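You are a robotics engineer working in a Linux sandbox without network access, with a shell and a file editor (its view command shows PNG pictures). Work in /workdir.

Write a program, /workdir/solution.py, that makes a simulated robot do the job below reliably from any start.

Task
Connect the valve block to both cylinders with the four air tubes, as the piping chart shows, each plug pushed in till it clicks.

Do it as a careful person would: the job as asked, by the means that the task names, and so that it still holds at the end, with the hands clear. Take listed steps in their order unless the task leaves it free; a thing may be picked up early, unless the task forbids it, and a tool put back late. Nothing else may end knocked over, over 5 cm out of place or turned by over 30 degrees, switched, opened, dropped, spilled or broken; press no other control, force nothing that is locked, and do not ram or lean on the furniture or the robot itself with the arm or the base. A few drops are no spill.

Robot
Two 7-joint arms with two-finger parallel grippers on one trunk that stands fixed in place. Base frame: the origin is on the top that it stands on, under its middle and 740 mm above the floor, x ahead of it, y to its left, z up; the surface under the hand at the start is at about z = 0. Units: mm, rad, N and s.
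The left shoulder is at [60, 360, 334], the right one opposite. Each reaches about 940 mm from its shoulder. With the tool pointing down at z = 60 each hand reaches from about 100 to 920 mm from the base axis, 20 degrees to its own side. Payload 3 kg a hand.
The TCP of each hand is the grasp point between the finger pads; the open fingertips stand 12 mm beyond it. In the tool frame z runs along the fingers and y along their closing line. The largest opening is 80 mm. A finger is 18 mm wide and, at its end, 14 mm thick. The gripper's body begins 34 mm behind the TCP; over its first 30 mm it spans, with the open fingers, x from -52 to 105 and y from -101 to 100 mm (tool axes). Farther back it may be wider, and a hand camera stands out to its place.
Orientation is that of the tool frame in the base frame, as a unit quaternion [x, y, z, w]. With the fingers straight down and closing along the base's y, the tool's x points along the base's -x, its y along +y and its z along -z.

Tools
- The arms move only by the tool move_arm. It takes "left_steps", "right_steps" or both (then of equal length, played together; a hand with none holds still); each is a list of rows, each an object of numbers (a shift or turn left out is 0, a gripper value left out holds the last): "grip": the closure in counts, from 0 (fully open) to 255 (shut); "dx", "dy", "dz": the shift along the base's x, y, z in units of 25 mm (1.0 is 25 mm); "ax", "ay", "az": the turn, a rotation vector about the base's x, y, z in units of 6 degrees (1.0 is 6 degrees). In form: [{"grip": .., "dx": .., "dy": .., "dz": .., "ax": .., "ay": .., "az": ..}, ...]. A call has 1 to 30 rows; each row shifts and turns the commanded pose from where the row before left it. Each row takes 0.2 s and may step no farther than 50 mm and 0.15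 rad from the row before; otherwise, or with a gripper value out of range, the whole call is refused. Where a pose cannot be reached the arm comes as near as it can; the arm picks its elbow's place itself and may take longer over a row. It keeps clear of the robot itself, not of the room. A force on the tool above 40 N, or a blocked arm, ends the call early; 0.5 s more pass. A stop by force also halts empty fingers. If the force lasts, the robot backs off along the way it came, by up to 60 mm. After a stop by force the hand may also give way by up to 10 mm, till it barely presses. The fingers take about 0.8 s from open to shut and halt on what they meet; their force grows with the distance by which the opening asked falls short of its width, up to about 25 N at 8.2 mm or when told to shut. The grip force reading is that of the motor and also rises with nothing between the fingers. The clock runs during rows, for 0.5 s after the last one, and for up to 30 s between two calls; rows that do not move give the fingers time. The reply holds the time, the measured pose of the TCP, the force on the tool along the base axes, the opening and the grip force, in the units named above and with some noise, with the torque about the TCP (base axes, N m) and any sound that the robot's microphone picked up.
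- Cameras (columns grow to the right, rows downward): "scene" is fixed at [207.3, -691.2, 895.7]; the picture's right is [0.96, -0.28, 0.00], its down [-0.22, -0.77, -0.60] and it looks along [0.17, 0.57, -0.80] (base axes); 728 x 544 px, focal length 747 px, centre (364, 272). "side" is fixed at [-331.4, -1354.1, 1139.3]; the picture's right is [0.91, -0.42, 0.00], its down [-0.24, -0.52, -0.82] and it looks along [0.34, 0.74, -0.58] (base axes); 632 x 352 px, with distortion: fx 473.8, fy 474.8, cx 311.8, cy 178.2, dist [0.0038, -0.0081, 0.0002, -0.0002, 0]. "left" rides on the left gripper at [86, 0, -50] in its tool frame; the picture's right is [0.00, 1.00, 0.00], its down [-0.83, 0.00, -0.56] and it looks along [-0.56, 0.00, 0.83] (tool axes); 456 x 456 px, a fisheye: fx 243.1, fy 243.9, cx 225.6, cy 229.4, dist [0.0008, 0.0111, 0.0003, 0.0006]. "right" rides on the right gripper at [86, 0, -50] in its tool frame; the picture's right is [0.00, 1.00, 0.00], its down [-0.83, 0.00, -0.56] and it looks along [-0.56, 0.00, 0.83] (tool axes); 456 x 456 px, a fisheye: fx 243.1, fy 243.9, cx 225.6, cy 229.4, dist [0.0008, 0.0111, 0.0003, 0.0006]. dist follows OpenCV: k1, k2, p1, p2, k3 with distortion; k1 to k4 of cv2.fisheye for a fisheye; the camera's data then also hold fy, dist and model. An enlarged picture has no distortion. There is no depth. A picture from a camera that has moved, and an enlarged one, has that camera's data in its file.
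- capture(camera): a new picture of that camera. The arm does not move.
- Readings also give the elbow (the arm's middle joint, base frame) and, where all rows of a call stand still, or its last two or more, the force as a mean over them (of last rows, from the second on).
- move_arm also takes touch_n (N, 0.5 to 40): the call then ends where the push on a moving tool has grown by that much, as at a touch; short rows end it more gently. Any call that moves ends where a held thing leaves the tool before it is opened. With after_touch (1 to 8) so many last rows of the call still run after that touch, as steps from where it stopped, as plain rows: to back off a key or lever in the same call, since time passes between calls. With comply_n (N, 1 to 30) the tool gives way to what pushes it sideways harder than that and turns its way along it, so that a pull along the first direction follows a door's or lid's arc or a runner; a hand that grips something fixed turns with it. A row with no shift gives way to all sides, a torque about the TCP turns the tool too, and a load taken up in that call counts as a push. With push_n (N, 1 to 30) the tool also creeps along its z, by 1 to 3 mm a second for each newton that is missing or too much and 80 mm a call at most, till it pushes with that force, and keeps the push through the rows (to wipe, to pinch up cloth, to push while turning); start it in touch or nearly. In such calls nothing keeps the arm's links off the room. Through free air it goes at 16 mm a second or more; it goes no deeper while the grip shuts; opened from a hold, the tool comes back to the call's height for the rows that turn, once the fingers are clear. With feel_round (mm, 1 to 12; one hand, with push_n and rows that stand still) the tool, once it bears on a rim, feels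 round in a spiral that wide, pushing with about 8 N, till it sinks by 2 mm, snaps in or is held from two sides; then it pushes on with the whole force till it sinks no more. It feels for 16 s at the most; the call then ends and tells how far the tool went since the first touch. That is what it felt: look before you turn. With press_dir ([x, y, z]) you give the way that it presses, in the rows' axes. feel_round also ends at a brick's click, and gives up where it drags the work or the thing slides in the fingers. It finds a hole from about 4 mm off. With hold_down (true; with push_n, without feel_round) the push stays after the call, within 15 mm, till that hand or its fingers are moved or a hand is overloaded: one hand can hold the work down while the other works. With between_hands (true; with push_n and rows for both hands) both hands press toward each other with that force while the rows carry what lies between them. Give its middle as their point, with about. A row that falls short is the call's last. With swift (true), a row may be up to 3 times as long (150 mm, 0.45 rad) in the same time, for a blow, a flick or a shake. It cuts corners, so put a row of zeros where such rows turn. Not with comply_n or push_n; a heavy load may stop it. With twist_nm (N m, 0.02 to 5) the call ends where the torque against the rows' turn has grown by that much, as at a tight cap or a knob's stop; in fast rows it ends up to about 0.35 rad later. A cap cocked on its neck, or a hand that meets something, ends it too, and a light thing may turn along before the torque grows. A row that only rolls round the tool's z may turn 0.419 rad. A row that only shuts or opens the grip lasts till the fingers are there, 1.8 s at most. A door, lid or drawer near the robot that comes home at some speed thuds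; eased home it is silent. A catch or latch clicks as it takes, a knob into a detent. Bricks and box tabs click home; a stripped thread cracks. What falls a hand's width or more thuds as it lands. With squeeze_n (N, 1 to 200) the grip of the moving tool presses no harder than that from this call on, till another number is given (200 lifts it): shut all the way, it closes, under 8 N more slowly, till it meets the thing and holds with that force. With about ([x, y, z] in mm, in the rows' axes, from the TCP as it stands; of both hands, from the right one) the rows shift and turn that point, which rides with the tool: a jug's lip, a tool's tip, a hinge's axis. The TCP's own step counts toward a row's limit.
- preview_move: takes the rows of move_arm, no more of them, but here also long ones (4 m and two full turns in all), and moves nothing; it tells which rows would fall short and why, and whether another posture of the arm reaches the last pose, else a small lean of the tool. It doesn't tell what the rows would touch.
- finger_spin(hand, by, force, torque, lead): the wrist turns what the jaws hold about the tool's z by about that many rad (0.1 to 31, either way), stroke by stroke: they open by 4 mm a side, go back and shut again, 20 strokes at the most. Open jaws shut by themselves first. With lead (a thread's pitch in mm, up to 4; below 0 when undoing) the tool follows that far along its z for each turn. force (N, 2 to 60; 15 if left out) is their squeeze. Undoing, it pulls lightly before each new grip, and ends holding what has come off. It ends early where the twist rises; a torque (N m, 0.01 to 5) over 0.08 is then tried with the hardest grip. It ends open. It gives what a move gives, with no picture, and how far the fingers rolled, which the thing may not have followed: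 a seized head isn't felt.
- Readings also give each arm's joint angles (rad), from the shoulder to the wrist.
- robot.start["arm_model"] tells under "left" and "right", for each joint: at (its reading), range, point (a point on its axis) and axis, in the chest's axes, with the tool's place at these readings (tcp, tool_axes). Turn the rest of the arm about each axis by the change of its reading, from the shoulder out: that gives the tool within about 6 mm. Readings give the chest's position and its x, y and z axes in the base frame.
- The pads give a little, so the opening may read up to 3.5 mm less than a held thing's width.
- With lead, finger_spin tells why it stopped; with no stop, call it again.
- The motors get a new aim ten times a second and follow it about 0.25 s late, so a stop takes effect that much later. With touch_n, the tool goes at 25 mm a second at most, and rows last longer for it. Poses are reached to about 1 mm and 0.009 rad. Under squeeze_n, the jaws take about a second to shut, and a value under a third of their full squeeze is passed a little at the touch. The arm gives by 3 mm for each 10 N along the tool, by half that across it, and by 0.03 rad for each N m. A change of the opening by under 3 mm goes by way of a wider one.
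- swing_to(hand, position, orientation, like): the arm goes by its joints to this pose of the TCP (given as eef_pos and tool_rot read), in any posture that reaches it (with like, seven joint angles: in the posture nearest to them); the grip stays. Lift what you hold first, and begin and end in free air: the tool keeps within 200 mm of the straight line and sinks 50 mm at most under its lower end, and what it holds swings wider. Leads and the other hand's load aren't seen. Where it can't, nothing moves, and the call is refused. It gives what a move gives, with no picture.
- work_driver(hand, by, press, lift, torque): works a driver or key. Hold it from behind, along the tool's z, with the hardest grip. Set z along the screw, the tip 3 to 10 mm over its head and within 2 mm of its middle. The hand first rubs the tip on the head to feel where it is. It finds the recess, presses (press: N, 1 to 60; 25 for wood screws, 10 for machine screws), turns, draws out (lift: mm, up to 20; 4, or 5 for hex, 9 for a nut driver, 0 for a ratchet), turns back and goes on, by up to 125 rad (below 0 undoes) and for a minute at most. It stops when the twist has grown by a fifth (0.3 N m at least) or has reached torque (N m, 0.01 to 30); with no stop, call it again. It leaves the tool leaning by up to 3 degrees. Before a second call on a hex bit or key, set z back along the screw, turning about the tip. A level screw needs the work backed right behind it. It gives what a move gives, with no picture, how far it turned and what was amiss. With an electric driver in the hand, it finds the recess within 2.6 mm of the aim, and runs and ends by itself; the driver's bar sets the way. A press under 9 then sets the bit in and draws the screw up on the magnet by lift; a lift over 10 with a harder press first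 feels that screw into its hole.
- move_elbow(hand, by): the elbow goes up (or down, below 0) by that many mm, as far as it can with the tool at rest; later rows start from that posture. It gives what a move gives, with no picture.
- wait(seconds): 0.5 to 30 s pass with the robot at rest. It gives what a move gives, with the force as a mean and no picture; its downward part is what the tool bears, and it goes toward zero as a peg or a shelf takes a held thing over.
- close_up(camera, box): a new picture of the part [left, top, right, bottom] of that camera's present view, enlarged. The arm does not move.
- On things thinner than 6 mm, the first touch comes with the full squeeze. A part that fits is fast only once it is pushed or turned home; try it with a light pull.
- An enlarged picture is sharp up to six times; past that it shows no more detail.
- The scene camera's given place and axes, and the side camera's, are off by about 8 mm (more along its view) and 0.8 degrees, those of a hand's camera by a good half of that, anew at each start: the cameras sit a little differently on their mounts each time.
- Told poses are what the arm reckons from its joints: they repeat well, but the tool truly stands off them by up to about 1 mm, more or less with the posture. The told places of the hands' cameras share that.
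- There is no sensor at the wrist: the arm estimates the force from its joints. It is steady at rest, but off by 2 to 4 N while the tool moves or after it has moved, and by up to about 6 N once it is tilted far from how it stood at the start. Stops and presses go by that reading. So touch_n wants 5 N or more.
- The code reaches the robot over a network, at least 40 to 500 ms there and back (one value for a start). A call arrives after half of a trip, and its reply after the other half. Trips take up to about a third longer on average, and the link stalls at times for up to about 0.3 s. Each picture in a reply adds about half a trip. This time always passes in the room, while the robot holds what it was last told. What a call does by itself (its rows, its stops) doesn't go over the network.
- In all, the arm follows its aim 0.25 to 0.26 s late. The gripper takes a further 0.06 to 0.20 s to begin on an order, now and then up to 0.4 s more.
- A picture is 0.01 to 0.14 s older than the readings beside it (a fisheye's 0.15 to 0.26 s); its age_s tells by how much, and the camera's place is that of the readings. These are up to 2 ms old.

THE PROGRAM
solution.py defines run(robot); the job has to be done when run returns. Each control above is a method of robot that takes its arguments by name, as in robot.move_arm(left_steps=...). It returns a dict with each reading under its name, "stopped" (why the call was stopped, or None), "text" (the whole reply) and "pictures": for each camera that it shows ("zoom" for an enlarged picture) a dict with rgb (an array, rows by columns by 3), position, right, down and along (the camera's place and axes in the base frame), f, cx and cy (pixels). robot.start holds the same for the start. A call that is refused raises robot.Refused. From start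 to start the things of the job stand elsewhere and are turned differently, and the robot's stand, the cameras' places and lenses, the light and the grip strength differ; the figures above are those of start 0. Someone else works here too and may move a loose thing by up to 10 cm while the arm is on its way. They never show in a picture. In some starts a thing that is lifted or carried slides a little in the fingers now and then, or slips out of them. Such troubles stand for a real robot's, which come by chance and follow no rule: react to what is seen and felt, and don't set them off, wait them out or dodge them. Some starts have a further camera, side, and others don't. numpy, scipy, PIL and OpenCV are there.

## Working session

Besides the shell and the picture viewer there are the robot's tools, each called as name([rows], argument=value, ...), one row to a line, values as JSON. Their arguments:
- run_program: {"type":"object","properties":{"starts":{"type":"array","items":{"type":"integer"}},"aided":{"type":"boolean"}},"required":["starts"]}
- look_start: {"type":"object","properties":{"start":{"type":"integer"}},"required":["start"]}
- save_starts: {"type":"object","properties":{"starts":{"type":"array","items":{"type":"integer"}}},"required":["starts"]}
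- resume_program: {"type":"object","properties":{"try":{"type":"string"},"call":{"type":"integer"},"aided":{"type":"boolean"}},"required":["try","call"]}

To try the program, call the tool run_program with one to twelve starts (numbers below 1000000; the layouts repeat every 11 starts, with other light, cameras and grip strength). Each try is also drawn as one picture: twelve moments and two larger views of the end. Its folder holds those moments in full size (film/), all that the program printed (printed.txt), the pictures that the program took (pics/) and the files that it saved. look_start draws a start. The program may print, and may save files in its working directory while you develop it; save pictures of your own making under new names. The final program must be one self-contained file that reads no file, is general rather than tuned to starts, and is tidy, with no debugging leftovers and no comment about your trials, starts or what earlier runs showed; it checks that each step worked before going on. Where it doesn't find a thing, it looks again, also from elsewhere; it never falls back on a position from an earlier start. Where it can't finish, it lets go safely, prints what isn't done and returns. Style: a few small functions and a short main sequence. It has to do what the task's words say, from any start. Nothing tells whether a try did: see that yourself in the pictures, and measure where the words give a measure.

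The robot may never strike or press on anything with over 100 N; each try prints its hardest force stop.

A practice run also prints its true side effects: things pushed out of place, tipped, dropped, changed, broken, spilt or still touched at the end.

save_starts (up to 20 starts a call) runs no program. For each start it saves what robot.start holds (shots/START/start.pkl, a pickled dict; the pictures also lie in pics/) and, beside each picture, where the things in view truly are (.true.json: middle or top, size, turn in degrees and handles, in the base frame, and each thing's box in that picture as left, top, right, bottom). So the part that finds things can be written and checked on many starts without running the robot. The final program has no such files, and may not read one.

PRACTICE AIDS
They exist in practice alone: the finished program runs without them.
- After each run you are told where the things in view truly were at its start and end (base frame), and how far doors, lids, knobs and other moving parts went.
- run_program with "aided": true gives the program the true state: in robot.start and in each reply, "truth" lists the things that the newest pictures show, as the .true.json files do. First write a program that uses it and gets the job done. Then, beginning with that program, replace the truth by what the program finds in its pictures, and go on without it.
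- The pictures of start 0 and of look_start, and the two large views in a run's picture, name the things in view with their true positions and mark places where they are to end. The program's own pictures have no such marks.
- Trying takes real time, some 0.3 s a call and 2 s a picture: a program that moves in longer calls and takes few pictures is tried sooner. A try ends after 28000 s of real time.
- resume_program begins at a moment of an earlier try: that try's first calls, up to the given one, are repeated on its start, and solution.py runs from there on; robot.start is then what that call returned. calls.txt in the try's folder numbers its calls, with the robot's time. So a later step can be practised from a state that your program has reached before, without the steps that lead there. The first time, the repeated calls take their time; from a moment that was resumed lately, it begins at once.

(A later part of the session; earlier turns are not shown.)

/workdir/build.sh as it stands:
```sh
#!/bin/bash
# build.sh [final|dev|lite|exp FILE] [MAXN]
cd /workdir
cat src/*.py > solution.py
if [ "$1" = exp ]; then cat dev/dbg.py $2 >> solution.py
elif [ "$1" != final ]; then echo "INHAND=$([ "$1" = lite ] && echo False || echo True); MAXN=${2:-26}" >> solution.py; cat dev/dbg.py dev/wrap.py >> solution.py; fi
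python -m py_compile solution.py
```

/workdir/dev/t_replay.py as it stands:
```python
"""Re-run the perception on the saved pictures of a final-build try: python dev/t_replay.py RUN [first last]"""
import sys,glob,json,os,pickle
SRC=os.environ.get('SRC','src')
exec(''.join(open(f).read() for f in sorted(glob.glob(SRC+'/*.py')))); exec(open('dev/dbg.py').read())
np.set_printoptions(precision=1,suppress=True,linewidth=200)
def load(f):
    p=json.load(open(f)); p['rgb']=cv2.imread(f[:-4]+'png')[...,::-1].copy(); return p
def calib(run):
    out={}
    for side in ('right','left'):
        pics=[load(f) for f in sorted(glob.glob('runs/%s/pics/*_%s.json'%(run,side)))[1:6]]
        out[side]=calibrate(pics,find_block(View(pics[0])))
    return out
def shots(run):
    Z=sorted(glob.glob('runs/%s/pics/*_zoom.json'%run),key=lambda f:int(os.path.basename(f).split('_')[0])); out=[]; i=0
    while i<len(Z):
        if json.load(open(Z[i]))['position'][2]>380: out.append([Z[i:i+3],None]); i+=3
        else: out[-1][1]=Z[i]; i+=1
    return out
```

```bash
cd /workdir && pkill -f episode.py; sleep 1; awk 'length>110' src/*.py; ./build.sh final && cp solution.py dev/final_v2.py && rm -rf dev/src_v2 && cp -r src dev/src_v2 && md5sum solution.py && grep -nE "open\(|pickle|imwrite|print\(|truth" solution.py; python -m pyflakes solution.py 2>&1 | head; df -h /workdir | tail -1
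```

```text
67f4e28fe6962c37f5b4276bb8e8ee6d  solution.py
1268:    print("Not done: no plug in " + ", ".join(missing) if missing else "All four tubes are connected.")
python3.13: No module named pyflakes
/dev/vda        252G  7.6G   74G  10% /
```

run_program(starts=[40000,40001,40002,40003,40004,40005,40006,40007,40008,40009,40010,40014])

```text
start 40000: the program ran to its end; ended at 985 s after 418 calls; force stops 0; side effects: none; picture: runs/038_start40000/film.png
truly, at the start (base frame, mm): blue air tube middle [235.0, -139.0, 4.0]; blue tube plug middle [280.0, 63.0, 7.0], turned -61.0 degrees; blue tube plug middle [171.0, -336.0, 7.0], turned -94.0 degrees; black air tube middle [99.0, -67.0, 4.0]; black tube plug middle [53.0, 135.0, 7.0], turned -75.0 degrees; black tube plug middle [138.0, -270.0, 7.0], turned -57.0 degrees; blue air tube middle [174.0, -19.0, 4.0]; blue tube plug middle [153.0, 187.0, 7.0], turned -86.0 degrees; blue tube plug middle [184.0, -225.0, 7.0], turned -81.0 degrees; black air tube middle [221.0, -73.0, 9.0]; black tube plug middle [228.0, 134.0, 7.0], turned 172.0 degrees; black tube plug middle [247.0, -277.0, 7.0], turned 14.0 degrees; leaflet middle [529.0, -445.0, 133.0], turned -90.0 degrees; piping chart middle [526.0, 14.0, 133.0], turned -90.0 degrees; fuse carton middle [500.0, 310.0, 23.0], turned -85.0 degrees
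truly, at the end (base frame, mm): blue air tube middle [209.0, 12.0, 50.0]; blue tube plug middle [317.0, 84.0, 45.0], turned 90.0 degrees; blue tube plug middle [317.0, -60.0, 45.0], turned 90.0 degrees; black air tube middle [225.0, 27.0, 43.0]; black tube plug middle [317.0, 156.0, 45.0], turned 90.0 degrees; black tube plug middle [317.0, -100.0, 45.0], turned 90.0 degrees; blue air tube middle [213.0, -72.0, 42.0]; blue tube plug middle [317.0, 20.0, 45.0], turned 90.0 degrees; blue tube plug middle [317.0, -164.0, 45.0], turned 90.0 degrees; black air tube middle [217.0, -128.0, 40.0]; black tube plug middle [317.0, -20.0, 45.0], turned 89.0 degrees; black tube plug middle [317.0, -236.0, 45.0], turned 90.0 degrees
All four tubes are connected.

start 40001: the program ran to its end; ended at 930 s after 409 calls; force stops 1, the hardest at 40 N; side effects: none; picture: runs/038_start40001/film.png
truly, at the start (base frame, mm): blue air tube middle [41.0, -34.0, 4.0]; blue tube plug middle [69.0, 171.0, 7.0], turned -95.0 degrees; blue tube plug middle [4.0, -238.0, 7.0], turned -78.0 degrees; black air tube middle [140.0, -64.0, 4.0]; black tube plug middle [131.0, 143.0, 7.0], turned -85.0 degrees; black tube plug middle [141.0, -271.0, 7.0], turned -68.0 degrees; blue air tube middle [278.0, -137.0, 6.0]; blue tube plug middle [283.0, 70.0, 7.0], turned 174.0 degrees; blue tube plug middle [273.0, -344.0, 7.0], turned -1.0 degrees; black air tube middle [238.0, -71.0, 4.0]; black tube plug middle [245.0, 136.0, 7.0], turned -89.0 degrees; black tube plug middle [223.0, -277.0, 7.0], turned -72.0 degrees; leaflet middle [529.0, -445.0, 133.0], turned -90.0 degrees; piping chart middle [522.0, 6.0, 133.0], turned -92.0 degrees; filter bowl middle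 [200.0, -450.0, 111.0], turned -90.0 degrees; baffle nut middle [200.0, -450.0, 106.0], turned -90.0 degrees
truly, at the end (base frame, mm): blue air tube middle [209.0, 14.0, 45.0]; blue tube plug middle [317.0, 84.0, 45.0], turned 98.0 degrees; blue tube plug middle [317.0, -60.0, 45.0], turned 90.0 degrees; black air tube middle [220.0, -128.0, 31.0]; black tube plug middle [317.0, -20.0, 45.0], turned -90.0 degrees; black tube plug middle [317.0, -236.0, 45.0], turned -91.0 degrees; blue air tube middle [214.0, -73.0, 36.0]; blue tube plug middle [317.0, 20.0, 45.0], turned -90.0 degrees; blue tube plug middle [317.0, -164.0, 45.0], turned 106.0 degrees; black air tube middle [225.0, 28.0, 41.0]; black tube plug middle [317.0, 156.0, 45.0], turned 90.0 degrees; black tube plug middle [317.0, -100.0, 45.0], turned 90.0 degrees
All four tubes are connected.

start 40002: the program ran to its end; ended at 902 s after 388 calls; force stops 0; side effects: none; picture: runs/038_start40002/film.png
truly, at the start (base frame, mm): blue air tube middle [182.0, -218.0, 4.0]; blue tube plug middle [156.0, -13.0, 7.0], turned -80.0 degrees; blue tube plug middle [200.0, -424.0, 7.0], turned -63.0 degrees; black air tube middle [120.0, -51.0, 4.0]; black tube plug middle [84.0, 152.0, 7.0], turned -77.0 degrees; black tube plug middle [148.0, -257.0, 7.0], turned -60.0 degrees; blue air tube middle [174.0, -29.0, 4.0]; blue tube plug middle [127.0, 173.0, 7.0], turned -74.0 degrees; blue tube plug middle [213.0, -232.0, 7.0], turned -57.0 degrees; black air tube middle [259.0, -172.0, 4.0]; black tube plug middle [274.0, 34.0, 7.0], turned -92.0 degrees; black tube plug middle [236.0, -378.0, 7.0], turned -74.0 degrees; piping chart middle [544.0, -100.0, 133.0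], turned -90.0 degrees; filter bowl middle [200.0, -550.0, 111.0], turned -90.0 degrees; baffle nut middle [200.0, -550.0, 106.0], turned -90.0 degrees; bowl guard middle [200.0, -550.0, 97.0], turned -90.0 degrees
truly, at the end (base frame, mm): blue air tube middle [213.0, -172.0, 38.0]; blue tube plug middle [317.0, -80.0, 45.0], turned 89.0 degrees; blue tube plug middle [317.0, -264.0, 45.0], turned 90.0 degrees; black air tube middle [227.0, -72.0, 40.0]; black tube plug middle [317.0, 56.0, 45.0], turned 94.0 degrees; black tube plug middle [317.0, -200.0, 45.0], turned -70.0 degrees; blue air tube middle [209.0, -88.0, 45.0]; blue tube plug middle [317.0, -16.0, 45.0], turned 90.0 degrees; blue tube plug middle [317.0, -160.0, 45.0], turned 91.0 degrees; black air tube middle [219.0, -227.0, 34.0]; black tube plug middle [317.0, -120.0, 45.0], turned 91.0 degrees; black tube plug middle [317.0, -336.0, 45.0], turned 59.0 degrees
All four tubes are connected.

start 40003: the program ran to its end; ended at 940 s after 346 calls; force stops 0; side effects: none; picture: runs/038_start40003/film.png
truly, at the start (base frame, mm): blue air tube middle [83.0, 38.0, 4.0]; blue tube plug middle [133.0, 239.0, 7.0], turned -102.0 degrees; blue tube plug middle [24.0, -161.0, 7.0], turned -84.0 degrees; black air tube middle [207.0, 64.0, 4.0]; black tube plug middle [206.0, 271.0, 7.0], turned -108.0 degrees; black tube plug middle [232.0, -141.0, 7.0], turned -49.0 degrees; blue air tube middle [153.0, -47.0, 4.0]; blue tube plug middle [151.0, 160.0, 7.0], turned -78.0 degrees; blue tube plug middle [150.0, -254.0, 7.0], turned -71.0 degrees; black air tube middle [306.0, 65.0, 4.0]; black tube plug middle [318.0, 272.0, 7.0], turned -98.0 degrees; black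 tube plug middle [290.0, -141.0, 7.0], turned -90.0 degrees; piping chart middle [535.0, 15.0, 133.0], turned -88.0 degrees; leaflet middle [529.0, -445.0, 133.0], turned -90.0 degrees; filter bowl middle [200.0, -450.0, 111.0], turned -90.0 degrees; shim carton middle [595.0, 315.0, 23.0], turned -93.0 degrees
truly, at the end (base frame, mm): blue air tube middle [210.0, 12.0, 45.0]; blue tube plug middle [317.0, 84.0, 45.0], turned -90.0 degrees; blue tube plug middle [317.0, -60.0, 45.0], turned -90.0 degrees; black air tube middle [225.0, 28.0, 42.0]; black tube plug middle [317.0, 156.0, 45.0], turned 90.0 degrees; black tube plug middle [317.0, -100.0, 45.0], turned 89.0 degrees; blue air tube middle [214.0, -73.0, 36.0]; blue tube plug middle [317.0, 20.0, 45.0], turned -90.0 degrees; blue tube plug middle [317.0, -164.0, 45.0], turned -90.0 degrees; black air tube middle [219.0, -128.0, 32.0]; black tube plug middle [317.0, -20.0, 45.0], turned -121.0 degrees; black tube plug middle [317.0, -236.0, 45.0], turned -42.0 degrees
All four tubes are connected.

start 40004: the program ran to its end; ended at 1017 s after 401 calls; force stops 0; side effects: none; picture: runs/038_start40004/film.png
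truly, at the start (base frame, mm): blue air tube middle [83.0, 39.0, 4.0]; blue tube plug middle [88.0, 246.0, 7.0], turned -89.0 degrees; blue tube plug middle [70.0, -167.0, 7.0], turned -72.0 degrees; black air tube middle [131.0, -58.0, 4.0]; black tube plug middle [119.0, 149.0, 7.0], turned -84.0 degrees; black tube plug middle [135.0, -265.0, 7.0], turned -67.0 degrees; blue air tube middle [295.0, -142.0, 4.0]; blue tube plug middle [283.0, 65.0, 7.0], turned -84.0 degrees; blue tube plug middle [300.0, -349.0, 7.0], turned -67.0 degrees; black air tube middle [254.0, 33.0, 4.0]; black tube plug middle [237.0, 240.0, 7.0], turned -83.0 degrees; black tube plug middle [262.0, -173.0, 7.0], turned -66.0 degrees; piping chart middle [531.0, 24.0, 133.0], turned -94.0 degrees; leaflet middle [529.0, -445.0, 133.0], turned -90.0 degrees; fuse carton middle [500.0, 310.0, 23.0], turned -85.0 degrees; shim carton middle [595.0, 315.0, 23.0], turned -93.0 degrees
truly, at the end (base frame, mm): blue air tube middle [210.0, 12.0, 43.0]; blue tube plug middle [317.0, 84.0, 45.0], turned -93.0 degrees; blue tube plug middle [317.0, -60.0, 45.0], turned 91.0 degrees; black air tube middle [220.0, -128.0, 32.0]; black tube plug middle [317.0, -20.0, 45.0], turned -90.0 degrees; black tube plug middle [317.0, -236.0, 45.0], turned -90.0 degrees; blue air tube middle [215.0, -71.0, 32.0]; blue tube plug middle [317.0, 20.0, 45.0], turned -90.0 degrees; blue tube plug middle [317.0, -164.0, 45.0], turned -90.0 degrees; black air tube middle [226.0, 28.0, 39.0]; black tube plug middle [317.0, 156.0, 45.0], turned 92.0 degrees; black tube plug middle [317.0, -100.0, 45.0], turned 85.0 degrees
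All four tubes are connected.

start 40005: the program ran to its end; ended at 1151 s after 473 calls; force stops 0; side effects: none; picture: runs/038_start40005/film.png
truly, at the start (base frame, mm): blue air tube middle [191.0, 54.0, 4.0]; blue tube plug middle [175.0, 259.0, 7.0], turned -125.0 degrees; blue tube plug middle [244.0, -145.0, 7.0], turned -36.0 degrees; black air tube middle [93.0, -25.0, 4.0]; black tube plug middle [139.0, 177.0, 7.0], turned -89.0 degrees; black tube plug middle [39.0, -224.0, 7.0], turned -81.0 degrees; blue air tube middle [271.0, 56.0, 4.0]; blue tube plug middle [232.0, 260.0, 7.0], turned -81.0 degrees; blue tube plug middle [309.0, -147.0, 7.0], turned -72.0 degrees; black air tube middle [249.0, -116.0, 4.0]; black tube plug middle [215.0, 89.0, 7.0], turned -86.0 degrees; black tube plug middle [284.0, -320.0, 7.0], turned -72.0 degrees; leaflet middle [529.0, -445.0, 133.0], turned -90.0 degrees; piping chart middle [526.0, 21.0, 133.0], turned -91.0 degrees; filter bowl middle [200.0, -450.0, 111.0], turned -90.0 degrees; baffle nut middle [200.0, -450.0, 106.0], turned -90.0 degrees
truly, at the end (base frame, mm): blue air tube middle [214.0, -72.0, 37.0]; blue tube plug middle [317.0, 20.0, 45.0], turned -90.0 degrees; blue tube plug middle [317.0, -164.0, 45.0], turned -90.0 degrees; black air tube middle [227.0, 28.0, 41.0]; black tube plug middle [317.0, 156.0, 45.0], turned 93.0 degrees; black tube plug middle [317.0, -100.0, 45.0], turned -78.0 degrees; blue air tube middle [209.0, 12.0, 47.0]; blue tube plug middle [317.0, 84.0, 45.0], turned 89.0 degrees; blue tube plug middle [317.0, -60.0, 45.0], turned 90.0 degrees; black air tube middle [218.0, -128.0, 36.0]; black tube plug middle [317.0, -20.0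, 45.0], turned 61.0 degrees; black tube plug middle [317.0, -236.0, 45.0], turned 91.0 degrees
All four tubes are connected.

start 40006: the program ran to its end; ended at 917 s after 380 calls; force stops 0; side effects: none; picture: runs/038_start40006/film.png
truly, at the start (base frame, mm): blue air tube middle [64.0, -13.0, 4.0]; blue tube plug middle [45.0, 194.0, 7.0], turned -85.0 degrees; blue tube plug middle [76.0, -219.0, 7.0], turned -65.0 degrees; black air tube middle [241.0, -119.0, 4.0]; black tube plug middle [274.0, 85.0, 7.0], turned -76.0 degrees; black tube plug middle [190.0, -319.0, 7.0], turned -103.0 degrees; blue air tube middle [155.0, 28.0, 4.0]; blue tube plug middle [94.0, 226.0, 7.0], turned -69.0 degrees; blue tube plug middle [206.0, -172.0, 7.0], turned -69.0 degrees; black air tube middle [219.0, -12.0, 6.0]; black tube plug middle [169.0, 188.0, 7.0], turned -97.0 degrees; black tube plug middle [302.0, -200.0, 7.0], turned 122.0 degrees; piping chart middle [537.0, 20.0, 133.0], turned -91.0 degrees; leaflet middle [529.0, -445.0, 133.0], turned -90.0 degrees; fuse carton middle [500.0, 310.0, 23.0], turned -85.0 degrees; shim carton middle [595.0, 315.0, 23.0], turned -93.0 degrees
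truly, at the end (base frame, mm): blue air tube middle [214.0, -71.0, 35.0]; blue tube plug middle [317.0, 20.0, 45.0], turned 91.0 degrees; blue tube plug middle [317.0, -164.0, 45.0], turned -4.0 degrees; black air tube middle [219.0, -128.0, 33.0]; black tube plug middle [317.0, -20.0, 45.0], turned -90.0 degrees; black tube plug middle [317.0, -236.0, 45.0], turned -91.0 degrees; blue air tube middle [209.0, 11.0, 44.0]; blue tube plug middle [317.0, 84.0, 45.0], turned 89.0 degrees; blue tube plug middle [317.0, -60.0, 45.0], turned 91.0 degrees; black air tube middle [227.0, 28.0, 41.0]; black tube plug middle [317.0, 156.0, 45.0], turned -89.0 degrees; black tube plug middle [317.0, -100.0, 45.0], turned -91.0 degrees
All four tubes are connected.

start 40007: the program ran to its end; ended at 1075 s after 447 calls; force stops 0; side effects: none; picture: runs/038_start40007/film.png
truly, at the start (base frame, mm): blue air tube middle [93.0, 3.0, 4.0]; blue tube plug middle [79.0, 210.0, 7.0], turned -84.0 degrees; blue tube plug middle [100.0, -204.0, 7.0], turned -66.0 degrees; black air tube middle [230.0, 75.0, 4.0]; black tube plug middle [159.0, 270.0, 7.0], turned -98.0 degrees; black tube plug middle [308.0, -117.0, 7.0], turned -62.0 degrees; blue air tube middle [246.0, -117.0, 7.0]; blue tube plug middle [304.0, 81.0, 7.0], turned -22.0 degrees; blue tube plug middle [200.0, -319.0, 8.0], turned 168.0 degrees; black air tube middle [271.0, -89.0, 10.0]; black tube plug middle [309.0, 115.0, 14.0], turned 65.0 degrees; black tube plug middle [218.0, -288.0, 7.0], turned -147.0 degrees; piping chart middle [549.0, -8.0, 133.0], turned -91.0 degrees; leaflet middle [529.0, -445.0, 133.0], turned -90.0 degrees; fuse carton middle [500.0, 310.0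, 23.0], turned -85.0 degrees; shim carton middle [595.0, 315.0, 23.0], turned -93.0 degrees
truly, at the end (base frame, mm): blue air tube middle [214.0, -72.0, 34.0]; blue tube plug middle [317.0, 20.0, 45.0], turned 91.0 degrees; blue tube plug middle [317.0, -164.0, 45.0], turned 48.0 degrees; black air tube middle [227.0, 28.0, 41.0]; black tube plug middle [317.0, 156.0, 45.0], turned -89.0 degrees; black tube plug middle [317.0, -100.0, 45.0], turned -91.0 degrees; blue air tube middle [209.0, 12.0, 43.0]; blue tube plug middle [317.0, 84.0, 45.0], turned 87.0 degrees; blue tube plug middle [317.0, -60.0, 45.0], turned 91.0 degrees; black air tube middle [219.0, -128.0, 34.0]; black tube plug middle [317.0, -20.0, 45.0], turned -89.0 degrees; black tube plug middle [317.0, -236.0, 45.0], turned 133.0 degrees
All four tubes are connected.

start 40008: the program ran to its end; ended at 1029 s after 406 calls; force stops 0; side effects: none; picture: runs/038_start40008/film.png
truly, at the start (base frame, mm): blue air tube middle [75.0, 53.0, 4.0]; blue tube plug middle [134.0, 252.0, 7.0], turned -104.0 degrees; blue tube plug middle [9.0, -143.0, 7.0], turned -87.0 degrees; black air tube middle [248.0, -133.0, 8.0]; black tube plug middle [291.0, 69.0, 7.0], turned 78.0 degrees; black tube plug middle [196.0, -334.0, 7.0], turned -74.0 degrees; blue air tube middle [248.0, 56.0, 6.0]; blue tube plug middle [217.0, 261.0, 7.0], turned 168.0 degrees; blue tube plug middle [272.0, -149.0, 7.0], turned -79.0 degrees; black air tube middle [244.0, -8.0, 4.0]; black tube plug middle [269.0, 198.0, 7.0], turned -88.0 degrees; black tube plug middle [212.0, -213.0, 7.0], turned -84.0 degrees; leaflet middle [529.0, -445.0, 133.0], turned -90.0 degrees; piping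 chart middle [547.0, 3.0, 133.0], turned -91.0 degrees; filter bowl middle [200.0, -450.0, 111.0], turned -90.0 degrees; baffle nut middle [200.0, -450.0, 106.0], turned -90.0 degrees
truly, at the end (base frame, mm): blue air tube middle [210.0, 13.0, 42.0]; blue tube plug middle [317.0, 84.0, 45.0], turned -90.0 degrees; blue tube plug middle [317.0, -60.0, 45.0], turned -90.0 degrees; black air tube middle [227.0, 28.0, 40.0]; black tube plug middle [317.0, 156.0, 45.0], turned -90.0 degrees; black tube plug middle [317.0, -100.0, 45.0], turned -91.0 degrees; blue air tube middle [213.0, -72.0, 37.0]; blue tube plug middle [317.0, 20.0, 45.0], turned 89.0 degrees; blue tube plug middle [317.0, -164.0, 45.0], turned 91.0 degrees; black air tube middle [219.0, -128.0, 34.0]; black tube plug middle [317.0, -20.0, 45.0], turned 92.0 degrees; black tube plug middle [317.0, -236.0, 45.0], turned -71.0 degrees
All four tubes are connected.

start 40009: the program ran to its end; ended at 1074 s after 463 calls; force stops 0; side effects: none; picture: runs/038_start40009/film.png
truly, at the start (base frame, mm): blue air tube middle [145.0, -24.0, 7.0]; blue tube plug middle [195.0, 176.0, 7.0], turned -155.0 degrees; blue tube plug middle [59.0, -210.0, 7.0], turned 52.0 degrees; black air tube middle [125.0, 21.0, 4.0]; black tube plug middle [98.0, 226.0, 7.0], turned -96.0 degrees; black tube plug middle [153.0, -184.0, 7.0], turned -90.0 degrees; blue air tube middle [293.0, 8.0, 4.0]; blue tube plug middle [285.0, 215.0, 7.0], turned -85.0 degrees; blue tube plug middle [292.0, -199.0, 7.0], turned -68.0 degrees; black air tube middle [235.0, -81.0, 4.0]; black tube plug middle [273.0, 122.0, 7.0], turned -98.0 degrees; black tube plug middle [189.0, -283.0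, 7.0], turned -81.0 degrees; piping chart middle [533.0, 9.0, 133.0], turned -89.0 degrees; leaflet middle [529.0, -445.0, 133.0], turned -90.0 degrees; fuse carton middle [500.0, 310.0, 23.0], turned -85.0 degrees; shim carton middle [595.0, 315.0, 23.0], turned -93.0 degrees
truly, at the end (base frame, mm): blue air tube middle [210.0, 12.0, 43.0]; blue tube plug middle [317.0, 84.0, 45.0], turned -90.0 degrees; blue tube plug middle [317.0, -60.0, 45.0], turned -90.0 degrees; black air tube middle [219.0, -128.0, 32.0]; black tube plug middle [317.0, -20.0, 45.0], turned 90.0 degrees; black tube plug middle [317.0, -236.0, 45.0], turned 64.0 degrees; blue air tube middle [214.0, -72.0, 35.0]; blue tube plug middle [317.0, 20.0, 45.0], turned -90.0 degrees; blue tube plug middle [317.0, -164.0, 45.0], turned -90.0 degrees; black air tube middle [227.0, 28.0, 42.0]; black tube plug middle [317.0, 156.0, 45.0], turned -90.0 degrees; black tube plug middle [317.0, -100.0, 45.0], turned -91.0 degrees
All four tubes are connected.

start 40010: the program ran to its end; ended at 3249 s after 1428 calls; force stops 0; side effects: none; picture: runs/038_start40010/film.png
truly, at the start (base frame, mm): blue air tube middle [64.0, -32.0, 4.0]; blue tube plug middle [86.0, 174.0, 7.0], turned -94.0 degrees; blue tube plug middle [34.0, -237.0, 7.0], turned -76.0 degrees; black air tube middle [215.0, -41.0, 4.0]; black tube plug middle [207.0, 166.0, 7.0], turned -67.0 degrees; black tube plug middle [214.0, -248.0, 7.0], turned -79.0 degrees; blue air tube middle [214.0, -251.0, 8.0]; blue tube plug middle [98.0, -84.0, 7.0], turned 134.0 degrees; blue tube plug middle [282.0, -444.0, 7.0], turned 28.0 degrees; black air tube middle [288.0, -102.0, 6.0]; black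 tube plug middle [260.0, 104.0, 7.0], turned -174.0 degrees; black tube plug middle [304.0, -308.0, 7.0], turned 3.0 degrees; piping chart middle [545.0, -95.0, 133.0], turned -88.0 degrees; filter bowl middle [200.0, -550.0, 111.0], turned -90.0 degrees; baffle nut middle [200.0, -550.0, 106.0], turned -90.0 degrees; bowl guard middle [200.0, -550.0, 97.0], turned -90.0 degrees
truly, at the end (base frame, mm): blue air tube middle [62.0, -31.0, 4.0]; blue tube plug middle [86.0, 174.0, 7.0], turned -95.0 degrees; blue tube plug middle [29.0, -236.0, 7.0], turned -33.0 degrees; black air tube middle [80.0, 9.0, 7.0]; black tube plug middle [108.0, 214.0, 7.0], turned -4.0 degrees; black tube plug middle [45.0, -196.0, 7.0], turned 167.0 degrees; blue air tube middle [185.0, -171.0, 24.0]; blue tube plug middle [204.0, 4.0, 7.0], turned -28.0 degrees; blue tube plug middle [317.0, -264.0, 45.0], turned -90.0 degrees; black air tube middle [218.0, -228.0, 36.0]; black tube plug middle [317.0, -120.0, 45.0], turned 90.0 degrees; black tube plug middle [317.0, -336.0, 45.0], turned 90.0 degrees
Not done: no plug in CLAMP IN, CLAMP OUT, 1A, 2A, 2B

start 40014: the program ran to its end; ended at 1165 s after 443 calls; force stops 0; side effects: none; picture: runs/038_start40014/film.png
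truly, at the start (base frame, mm): blue air tube middle [83.0, 38.0, 4.0]; blue tube plug middle [133.0, 239.0, 7.0], turned -102.0 degrees; blue tube plug middle [24.0, -161.0, 7.0], turned -84.0 degrees; black air tube middle [207.0, 64.0, 4.0]; black tube plug middle [206.0, 271.0, 7.0], turned -108.0 degrees; black tube plug middle [232.0, -141.0, 7.0], turned -49.0 degrees; blue air tube middle [153.0, -47.0, 4.0]; blue tube plug middle [151.0, 160.0, 7.0], turned -78.0 degrees; blue tube plug middle [150.0, -254.0, 7.0], turned -71.0 degrees; black air tube middle [306.0, 65.0, 4.0]; black tube plug middle [318.0, 272.0, 7.0], turned -98.0 degrees; black tube plug middle [290.0, -141.0, 7.0], turned -90.0 degrees; piping chart middle [535.0, 15.0, 133.0], turned -88.0 degrees; leaflet middle [529.0, -445.0, 133.0], turned -90.0 degrees; filter bowl middle [200.0, -450.0, 111.0], turned -90.0 degrees; baffle nut middle [200.0, -450.0, 106.0], turned -90.0 degrees
truly, at the end (base frame, mm): blue air tube middle [209.0, 12.0, 46.0]; blue tube plug middle [317.0, 84.0, 45.0], turned -89.0 degrees; blue tube plug middle [317.0, -60.0, 45.0], turned -90.0 degrees; black air tube middle [225.0, 28.0, 42.0]; black tube plug middle [317.0, 156.0, 45.0], turned 90.0 degrees; black tube plug middle [317.0, -100.0, 45.0], turned 90.0 degrees; blue air tube middle [214.0, -72.0, 36.0]; blue tube plug middle [317.0, 20.0, 45.0], turned -90.0 degrees; blue tube plug middle [317.0, -164.0, 45.0], turned -90.0 degrees; black air tube middle [219.0, -128.0, 32.0]; black tube plug middle [317.0, -20.0, 45.0], turned 124.0 degrees; black tube plug middle [317.0, -236.0, 45.0], turned -87.0 degrees
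All four tubes are connected.
```

View /workdir/runs/038_start40010/film.png

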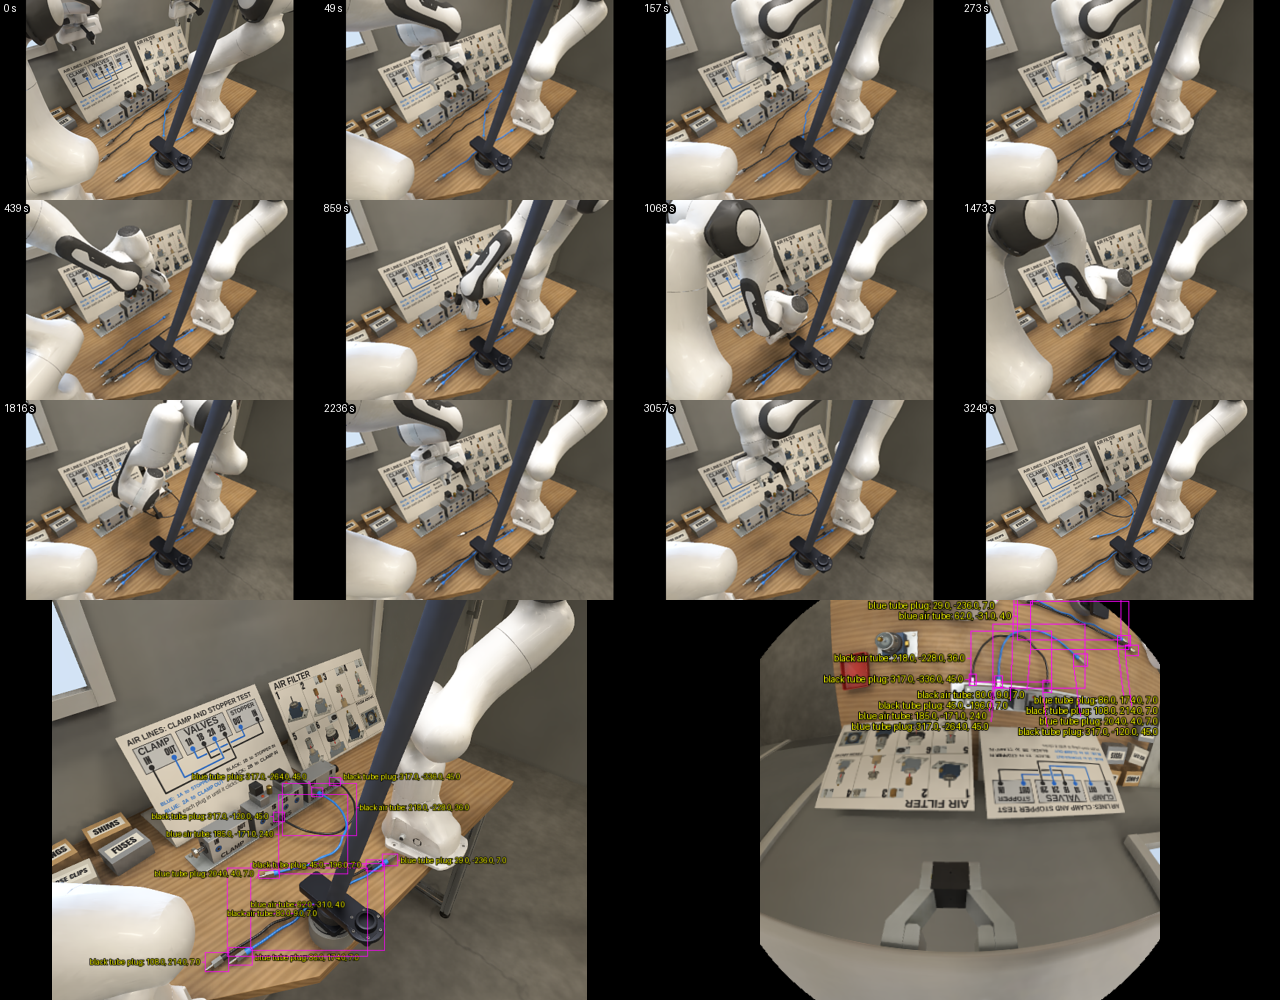

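```bash
cd /workdir && python dev/t_calls.py 038_start40010 | cut -c1-200 | head -100; cat dev/t_calls.py; cat dev/mk036.py; cat dev/t_pl.py
```

```text
== 038_start40010
   114 14.2 3.3 SW 0.0 3.8 SW 1.3 [aim] 1.6 2.6 1.0 6.5 6.7 3.6 1.4 2.5 1.0 1.8 3.1 SW
   147 9.3 5.8 1.1 1.6 2.5 4.6 1.8 5.3 SW
   195 9.5 4.3 1.2 [aim] 1.6 2.5 1.0 6.6 6.5 2.4 1.3 2.6 1.2 1.9 3.2 SW
   231 15.4 3.3 SW 0.0 2.4 1.4 1.5 2.6 3.8 1.9 1.6 SW
   264 14.3 3.4 SW 0.1 2.3 1.2 1.6 2.5 2.4 1.8 1.9 SW
   315 9.0 3.4 SW 0.9 [aim] 1.6 2.6 1.3 6.6 6.6 1.3 1.4 2.6 1.1 2.0 3.1 SW
   348 14.2 3.4 SW 0.1 2.2 0.7 1.6 2.6 2.3 1.8 1.8 SW
   404 12.3 3.4 SW 0.1 4.0 SW 0.9 [aim] 1.7 2.6 0.9 6.7 6.6 2.5 1.4 2.6 0.9 1.8 3.1 SW
   448 12.6 3.4 SW 0.2 3.8 SW 1.0 [aim] 1.6 2.5 1.0 4.0 1.2 3.4 SW
   500 8.1 3.5 SW 1.0 [aim] 1.7 2.5 1.0 6.6 6.5 3.8 1.5 2.5 1.0 2.2 3.3 SW
   525 8.6 2.3 1.2 1.6 2.5 3.6 1.7 1.8 SW
   602 8.5 3.4 SW 1.2 [aim] 1.7 2.6 1.0 6.5 6.6 3.6 1.1 2.6 0.9 4.4 1.4 2.1 1.0 2.4 2.4 1.5 1.2 0.9 1.0 2.5 1.2 2.7 2.5 1.3 1.6 3.0 SW
   667 11.8 3.4 SW 0.1 4.0 SW 1.3 [aim] 1.6 2.6 1.2 4.7 1.2 2.5 1.0 4.4 2.0 2.4 1.0 1.1 1.8 1.2 1.7 2.8 0.8 SW
   706 12.2 3.4 SW 0.1 5.8 1.1 1.6 2.5 3.2 1.8 5.3 SW
   746 11.5 3.5 SW 0.1 2.9 SW 1.0 [aim] 1.7 2.6 0.9 2.2 1.0 2.5 1.2 1.9 2.6 SW
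   800 7.5 3.6 SW 0.9 [aim] 1.7 2.6 1.1 5.2 1.2 2.5 1.0 4.3 1.9 2.4 0.9 1.0 1.8 0.9 1.8 2.2 1.0 SW
   838 10.9 3.4 SW 0.1 5.8 0.7 1.6 2.5 3.6 1.7 5.4 SW
   902 11.3 3.4 SW 0.0 4.6 SW 1.1 [aim] 1.7 2.5 1.0 4.8 1.1 2.6 0.9 4.4 1.8 2.4 1.0 0.9 1.8 1.0 1.7 3.0 1.1 SW
   939 11.5 3.3 SW 0.0 5.8 0.8 1.5 2.6 2.4 1.7 5.4 SW
   979 11.2 3.4 SW 0.0 3.0 SW 1.0 [aim] 1.7 2.5 1.0 2.2 0.9 2.6 1.4 1.9 2.8 SW
  1036 7.4 5.0 SW 1.2 [aim] 1.7 2.5 1.0 5.2 1.1 2.6 0.9 4.4 1.8 2.6 1.1 1.2 1.7 1.2 1.8 2.6 1.2 SW
  1076 11.7 3.3 SW 0.1 5.7 0.8 1.5 2.6 4.7 1.8 5.3 SW
  1140 11.2 3.4 SW 0.1 5.0 SW 1.0 [aim] 1.7 2.5 1.0 5.2 1.1 2.6 1.0 4.3 1.8 2.4 1.1 1.2 1.8 1.2 1.8 2.5 1.1 SW
  1180 12.0 3.3 SW 0.1 5.7 0.8 1.5 2.6 4.0 1.7 5.4 SW
  1246 11.4 3.6 SW 0.0 4.1 SW 1.1 [aim] 1.7 2.5 1.2 4.9 1.2 2.6 1.0 4.4 1.9 2.4 1.2 1.1 1.8 1.0 1.7 2.8 1.1 SW
  1284 11.4 3.4 SW 0.1 5.7 0.8 1.5 2.6 3.2 1.7 5.4 SW
  1348 11.2 3.3 SW 0.0 3.9 SW 0.9 [aim] 1.7 2.5 1.0 4.7 1.2 2.6 0.9 4.4 2.0 2.3 1.0 1.1 1.8 1.3 1.8 2.7 1.0 SW
  1386 10.7 3.4 SW 0.1 5.7 0.8 1.5 2.6 4.1 1.8 5.4 SW
  1451 10.2 3.3 SW 0.1 5.0 SW 1.4 [aim] 1.7 2.6 1.1 5.4 1.1 2.6 1.2 4.3 2.3 2.4 0.9 1.2 1.8 1.1 1.8 2.8 1.1 SW
  1489 11.4 3.4 SW 0.0 5.8 0.7 1.6 2.6 3.7 1.8 5.4 SW
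  1555 11.4 3.3 SW 0.1 4.0 SW 1.1 [aim] 1.6 2.6 1.1 5.0 1.2 2.5 1.0 4.4 1.4 2.4 1.1 1.2 1.8 1.2 1.7 2.8 1.0 SW
  1594 12.4 3.4 SW 0.1 5.7 0.8 1.5 2.6 2.9 1.8 5.3 SW
  1632 11.8 3.4 SW 0.1 4.0 SW 1.2 [aim] 2.1 2.1 1.6 2.3 2.8 SW
  1670 11.6 3.3 SW 0.0 5.8 0.8 1.5 2.6 2.8 1.9 5.4 SW
  1712 11.6 3.3 SW 0.1 5.5 SW 0.7 [aim] 1.7 2.5 1.0 2.5 2.3 3.4 SW
  1743 11.5 3.4 SW 0.1 2.4 0.7 1.6 2.5 3.8 1.7 1.8 SW
  1786 11.2 3.4 SW 0.1 4.0 SW 1.0 [aim] 1.6 2.6 1.1 2.2 1.6 1.3 SW
  1840 7.3 3.8 SW 1.0 [aim] 1.8 2.6 1.0 5.3 1.2 2.6 0.9 4.4 1.6 2.4 1.1 1.0 1.7 1.0 1.8 2.4 1.0 SW
  1881 12.2 3.4 SW 0.1 5.8 0.7 1.6 2.5 5.4 1.8 5.3 SW
  1946 11.7 3.5 SW 0.1 5.0 SW 1.2 [aim] 1.6 2.6 1.0 5.5 1.1 2.6 1.0 4.3 2.0 2.4 0.9 1.0 1.8 1.1 1.8 2.4 1.0 SW
  1983 11.8 3.4 SW 0.1 5.8 0.7 1.6 2.5 2.4 1.8 5.4 SW
  2026 11.9 3.5 SW 0.1 3.2 SW 1.1 [aim] 1.6 2.6 0.9 2.4 1.0 2.6 1.5 2.4 2.9 SW
  2056 10.7 3.4 SW 0.1 2.1 0.8 1.5 2.6 2.9 1.8 1.6 SW
  2093 11.2 3.4 SW 0.0 4.0 SW 1.0 [aim] 1.7 2.6 1.3 3.1 3.0 SW
  2131 11.9 3.3 SW 0.0 5.8 0.8 1.5 2.6 2.8 1.9 5.4 SW
  2197 11.4 3.3 SW 0.1 5.5 SW 0.8 [aim] 1.8 2.6 1.1 6.2 1.2 2.5 1.0 4.3 1.9 2.3 1.0 0.9 1.8 1.2 1.7 2.7 1.1 SW
  2237 11.7 3.4 SW 0.0 5.8 0.8 1.5 2.6 4.5 1.8 5.4 SW
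  2302 12.0 3.4 SW 0.1 4.2 SW 1.2 [aim] 1.7 2.6 0.9 5.2 1.2 2.5 1.0 4.4 1.8 2.4 1.1 1.2 1.8 0.9 1.8 2.7 1.1 SW
  2342 11.5 3.4 SW 0.1 5.7 0.8 1.5 2.6 4.9 1.8 5.4 SW
  2384 11.3 3.3 SW 0.0 3.4 SW 1.0 [aim] 1.7 2.6 0.9 2.2 1.1 2.6 1.4 2.2 3.0 SW
  2414 11.5 3.4 SW 0.1 2.1 0.8 1.6 2.6 2.7 1.8 1.6 SW
  2460 11.2 3.3 SW 0.1 3.2 SW 1.3 [aim] 2.0 2.6 0.9 2.9 2.6 2.6 1.5 2.1 2.9 SW
  2493 7.8 3.4 SW 1.0 [aim] 1.7 2.6 0.9 2.4 1.0 2.5 1.0 1.8 2.8 SW
  2522 11.6 3.4 SW 0.1 1.9 0.8 1.6 2.5 2.2 1.7 1.6 SW
  2567 11.4 3.3 SW 0.1 3.1 SW 0.9 [aim] 1.6 2.7 1.2 2.8 3.2 2.6 1.1 2.2 2.9 SW
  2598 12.0 3.4 SW 0.1 2.1 0.8 1.6 2.6 2.7 1.8 1.5 SW
  2638 11.1 3.4 SW 0.1 3.1 SW 0.9 [aim] 1.6 2.6 1.0 2.3 1.0 2.6 0.9 1.9 3.0 SW
  2673 7.5 5.2 SW 1.2 [aim] 1.6 2.6 1.0 2.1 1.5 1.2 SW
  2715 7.8 4.6 SW 1.3 [aim] 1.1 1.9 6.6 4.8 1.0 2.7 3.2 SW
  2766 8.1 4.5 SW 1.0 [aim] 1.1 7.3 2.4 6.6 4.9 1.1 3.0 3.1 SW
  2809 7.9 4.1 SW 0.9 [aim] 1.7 2.1 6.6 4.8 1.0 2.5 3.2 SW
  2857 8.0 4.4 SW 0.9 [aim] 0.8 7.4 3.5 6.6 2.5 2.8 3.2 SW
  2891 7.7 3.4 SW 1.0 [aim] 1.8 2.6 1.1 2.6 1.0 2.5 1.0 2.0 2.8 SW
  2920 11.7 3.4 SW 0.1 1.9 0.8 1.5 2.6 2.4 1.7 1.6 SW
  2981 10.9 3.4 SW 0.0 3.2 SW 1.0 [aim] 1.8 2.5 1.0 5.0 1.1 2.6 0.9 4.4 1.8 2.3 1.2 1.0 1.7 1.0 1.7 2.8 0.8 SW
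  3057 7.3 3.5 SW 1.0 [aim] 1.8 3.3 0.9 3.0 2.3 0.9 6.6 2.1 1.0 4.4 1.3 2.6 0.9 1.2 2.0 1.1 2.4 1.4 2.3 1.2 2.6 1.8 1.3 1.0 0.7 3.6 2.6 SW
  3098 11.8 3.4 SW 0.0 5.0 SW 1.1 [aim] 1.6 2.6 1.1 1.3 2.2 3.3 SW
  3162 7.3 4.5 SW 1.0 [aim] 1.7 2.5 1.0 6.5 6.6 3.8 1.2 2.5 1.0 4.4 1.5 2.4 1.1 2.6 2.4 1.3 1.6 2.4 SW
  3224 10.9 3.3 SW 0.1 3.3 SW 1.2 [aim] 1.8 2.6 1.0 5.2 1.1 2.6 1.0 4.3 2.0 2.4 1.1 1.2 1.8 1.0 1.7 1.7 1.3 SW
"""Per move: the durations of the calls between two surveys."""
import sys
def moves(run):
    C=[(float(l.split()[1]),l.split()[3]) for l in open('runs/%s/calls.txt'%run)]
    out=[];cur=[];i=1
    while i<len(C):
        if [c[1] for c in C[i:i+3]]==['close_up']*3: out.append((C[i][0],cur)); cur=[]; i+=3; continue
        cur.append((C[i][1],C[i][0]-C[i-1][0])); i+=1
    return out
if __name__=='__main__':
    for run in sys.argv[1:]:
        print('==',run)
        for t,cur in moves(run)[1:]:
            print('%6.0f'%t,' '.join({'swing_to':'SW','close_up':'[aim]','move_elbow':'EL'}.get(n,'%.1f'%d) for n,d in cur))
"""Turn the pictures of final-build tries into survey pickles like those of the logged runs."""
exec(open('dev/t_replay.py').read())
for run in sys.argv[1:]:
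    cal=calib(run); G=grid(np.arange(325.,420),np.arange(-300.,200),45)
    def edges(p):
        g=blur(np.log(View(p).sample(G)[0].mean(-1)),1.5); return g-blur(g,8)
    ref={s:edges(load(sorted(glob.glob('runs/%s/pics/*_%s.json'%(run,s)))[1])) for s in cal}
    os.makedirs('v/sv/'+run,exist_ok=True); seq=''
    for n,(files,aimf) in enumerate(shots(run)):
        pics=[load(f) for f in files]; e=edges(pics[1])
        side=max(ref,key=lambda s:np.corrcoef(ref[s].ravel(),e.ravel())[0,1]); block,mount=cal[side]
        table=Map([View(p,mount) for p in pics],block,6,(250,-400),(block.middle[0]+30,250))
        plugged={p for p in PORTS if shows_plug(table,block,p)}; seq+=side[0]+str(len(plugged))+' '
        pickle.dump(dict(pics=pics,mount=mount,block=block.pose,plugged=plugged),open('v/sv/%s/m%02d.pkl'%(run,n),'wb'))
    print(run,seq,flush=True)
"""python dev/t_pl.py TOP RUN:N... : the planner on saved surveys (perception cached)."""
exec(open('dev/t_replay.py').read())
TOP=int(sys.argv[1])
def state(run,n):
    c='/tmp/pl_%s_%d.pkl'%(run,n)
    if not os.path.exists(c):
        f='v/sv/%s/m%02d.pkl'%(run,n); d=pickle.load(open(f if os.path.exists(f) else 'runs/%s/m%02d.pkl'%(run,n),'rb')); block=Block(d['block'])
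        table=Map([View(p,d['mount']) for p in d['pics']],block,6,(-60,-500),(block.middle[0]+30,380))
        pile=stacked(table,[(c_,t) for c_ in ('blue','black') for t in find_tubes(table,block,c_,[p for p in sorted(d['plugged']) if COLOUR[p]==c_])],())
        table.eye=None; table.layers={k:table.layers[k].astype(np.float32) for k in ('brass','filled')}; del table.points
        pickle.dump((table.__dict__,block.pose,[(c_,[e and (e.rear,e.yaw,e.port) for e in t.ends],t.points) for c_,t in pile]),open(c,'wb'))
    d,b,st=pickle.load(open(c,'rb')); table=Map.__new__(Map); table.__dict__=d
    return table,Block(b),tuple((c_,Tube([e and End(e[0],e[1],port=e[2]) for e in E],P)) for c_,E,P in st)
fe=lambda t:' '.join('-' if not e else e.port or '(%d,%d,%d)'%(*e.rear[:2],e.yaw) for e in t.ends)
for a in sys.argv[2:]:
    run,n=a.split(':'); table,block,pile=state(run,int(n)); P=Planner(table,block,[])
    print('#',a,' | '.join(c+' '+fe(t) for c,t in pile if len(t.ports)<2))
    for k,(c,t) in enumerate(pile):
        if len(t.ports)==1:
            g,own=P.holds(t); print('    free plug: own %.1f all %.1f margin %.0f'%(own[0,0],P.costs(pile,k)[0,0],reach_margin(g[0,0])))
            if os.environ.get('BENDS'):
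                for i,b in enumerate(P.bends[t.ports[0]]): print('      bend',fe(b),'own %.1f m %.0f'%(P.holds(b)[1][0,0],reach_margin(P.holds(b)[0][0,0])),[round(P.in_the_way(o,t.ports[0])[i],1).item() for _,o in pile if o is not t])
    show=lambda s:'%.1f %d %s %d %s -> %s'%(s.cost,s.place,KIND[s.hold],STEPS[s.hold],P.holds(pile[s.place][1])[0][s.hold].round(),fe(s.pile[s.place if SLIDING[s.hold] else -1][1]))
    for s in sorted([s for s in P.steps(pile,0) if not SLIDING[s.hold]],key=lambda s:s.cost)[:TOP]: print('     ',show(s))
    s=P.search(pile); print('    best',s and show(s))
```

```bash
cd /workdir && ls runs/038_start40010 | head; sed -n '1,400p' runs/038_start40010/calls.txt | awk '$2>560 && $2<760' | cut -c1-260; ls runs/038_start40010/pics | wc -l; cat dev/t_replay.py; cat /tmp/seq.py
```

```text
calls.txt
film
film.png
pics
printed.txt
solution.py
239 562.0 s move_arm
240 563.1 s move_arm
241 565.7 s move_arm
242 566.6 s move_arm
243 571.0 s move_arm
244 572.4 s move_arm
245 574.5 s move_arm
246 575.5 s move_arm
247 577.9 s move_arm
248 580.3 s move_arm
249 581.8 s move_arm
250 583.0 s move_arm
251 583.9 s move_arm
252 584.9 s move_arm
253 587.4 s move_arm
254 588.6 s move_arm
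255 591.3 s move_arm
256 593.8 s move_arm
257 595.1 s move_arm
258 596.7 s move_arm
259 599.7 s move_arm
260 601.6 s swing_to
261 601.7 s close_up
262 601.8 s close_up
263 601.9 s close_up
264 613.7 s move_arm
265 617.1 s move_arm
266 617.9 s swing_to
267 618.0 s preview_move
268 622.0 s move_arm
269 627.8 s swing_to
270 629.1 s move_arm
271 629.2 s close_up
272 630.8 s move_arm
273 633.4 s move_arm
274 634.6 s move_arm
275 639.3 s move_arm
276 640.5 s move_arm
277 643.0 s move_arm
278 644.0 s move_arm
279 648.4 s move_arm
280 650.4 s move_arm
281 652.8 s move_arm
282 653.8 s move_arm
283 654.9 s move_arm
284 656.7 s move_arm
285 657.9 s move_arm
286 659.6 s move_arm
287 662.4 s move_arm
288 663.2 s move_arm
289 667.2 s swing_to
290 667.3 s close_up
291 667.3 s close_up
292 667.4 s close_up
293 679.6 s move_arm
294 683.0 s move_arm
295 683.8 s swing_to
296 683.9 s preview_move
297 689.7 s move_arm
298 690.8 s move_arm
299 692.4 s move_arm
300 694.9 s move_arm
301 698.1 s move_arm
302 699.9 s move_arm
303 705.2 s move_arm
304 706.2 s swing_to
305 706.3 s close_up
306 706.4 s close_up
307 706.5 s close_up
308 718.0 s move_arm
309 721.5 s move_arm
310 722.3 s swing_to
311 722.4 s preview_move
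312 725.3 s move_arm
313 727.0 s swing_to
314 728.0 s move_arm
315 728.0 s close_up
316 729.7 s move_arm
317 732.3 s move_arm
318 733.2 s move_arm
319 735.4 s move_arm
320 736.4 s move_arm
321 738.9 s move_arm
322 740.1 s move_arm
323 742.0 s move_arm
324 744.6 s move_arm
325 746.5 s swing_to
326 746.5 s close_up
327 746.6 s close_up
328 746.7 s close_up
329 754.2 s preview_move
330 757.8 s move_arm
534
"""Re-run the perception on the saved pictures of a final-build try: python dev/t_replay.py RUN [first last]"""
import sys,glob,json,os,pickle
SRC=os.environ.get('SRC','src')
exec(''.join(open(f).read() for f in sorted(glob.glob(SRC+'/*.py')))); exec(open('dev/dbg.py').read())
np.set_printoptions(precision=1,suppress=True,linewidth=200)
def load(f):
    p=json.load(open(f)); p['rgb']=cv2.imread(f[:-4]+'png')[...,::-1].copy(); return p
def calib(run):
    out={}
    for side in ('right','left'):
        pics=[load(f) for f in sorted(glob.glob('runs/%s/pics/*_%s.json'%(run,side)))[1:6]]
        out[side]=calibrate(pics,find_block(View(pics[0])))
    return out
def shots(run):
    Z=sorted(glob.glob('runs/%s/pics/*_zoom.json'%run),key=lambda f:int(os.path.basename(f).split('_')[0])); out=[]; i=0
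    while i<len(Z):
        if json.load(open(Z[i]))['position'][2]>380: out.append([Z[i:i+3],None]); i+=3
        else: out[-1][1]=Z[i]; i+=1
    return out
import cv2,numpy as np,sys
run=sys.argv[1]; a,b=map(int,sys.argv[2:4]); ims=[]
for n in range(a,b+1):
    im=cv2.resize(cv2.imread('v/reg_B/%s_m%02d.jpg'%(run,n))[10:390,60:760],None,fx=0.68,fy=0.68,interpolation=cv2.INTER_AREA); cv2.putText(im,'#%d'%n,(5,20),0,0.6,(0,255,255),2); ims.append(im)
while len(ims)%3: ims.append(0*ims[0])
cv2.imwrite(sys.argv[4],np.vstack([np.hstack(ims[j:j+3]) for j in range(0,len(ims),3)]))
```

```bash
cd /workdir && time python dev/mk036.py 038_start40010
```

```text
038_start40010 l0 r0 r0 r0 l0 r0 r0 l0 r0 l0 l0 l0 l1 r1 l1 r1 r1 l1 r1 l1 r1 r1 l1 r1 l1 r1 l1 r1 l1 r1 l1 r1 l1 r1 l1 r1 l1 r1 r1 l1 r1 l1 r1 l1 r1 l1 r1 l1 r1 l1 r1 l1 r1 r1 l1 r1 l1 r1 r1 r1 r1 r1 r1 r1 l1 r1 r2 l2 l3 r3 
real	0m12.441s
user	0m10.441s
sys	0m0.600s
```

```bash
cd /workdir && cat dev/t_reg.py | head -30; python dev/t_reg.py B v/sv/038_start40010/m{09,10,11,12,13,14,15,16,17,18,19,20}.pkl | cut -c1-220; python /tmp/seq.py 038_start40010 9 20 v/seq.png
```

```text
"""python dev/t_reg.py TAG FILES... : perception on survey pickles, with the code in $SRC."""
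exec(open('dev/t_replay.py').read())
cv2.setNumThreads(1); tag=sys.argv[1]; os.makedirs('v/reg_'+tag,exist_ok=True)
for f in sys.argv[2:]:
    d=pickle.load(open(f,'rb')); block=Block(d['block']); views=[View(p,d['mount']) for p in d['pics']]
    table=Map(views,block,6,(-60,-500),(block.middle[0]+30,380))
    shown={p for p in d['plugged'] if shows_plug(table,block,p)}
    pile=[(c,t) for c in os.environ.get('COL','blue,black').split(',') for t in find_tubes(table,block,c,[p for p in sorted(shown) if COLOUR[p]==c])]
    name='_'.join(f.split('/')[-2:])[:-4]
    pickle.dump(dict(f=f,lost=d['plugged']-shown,pile=[(c,[e and (e.rear,e.yaw,e.port,e.score) for e in t.ends],t.points) for c,t in pile]),open('v/reg_%s/%s.pkl'%(tag,name),'wb'))
    cv2.imwrite('v/reg_%s/%s.jpg'%(tag,name),draw_map(views,table,[t for _,t in pile]))
```

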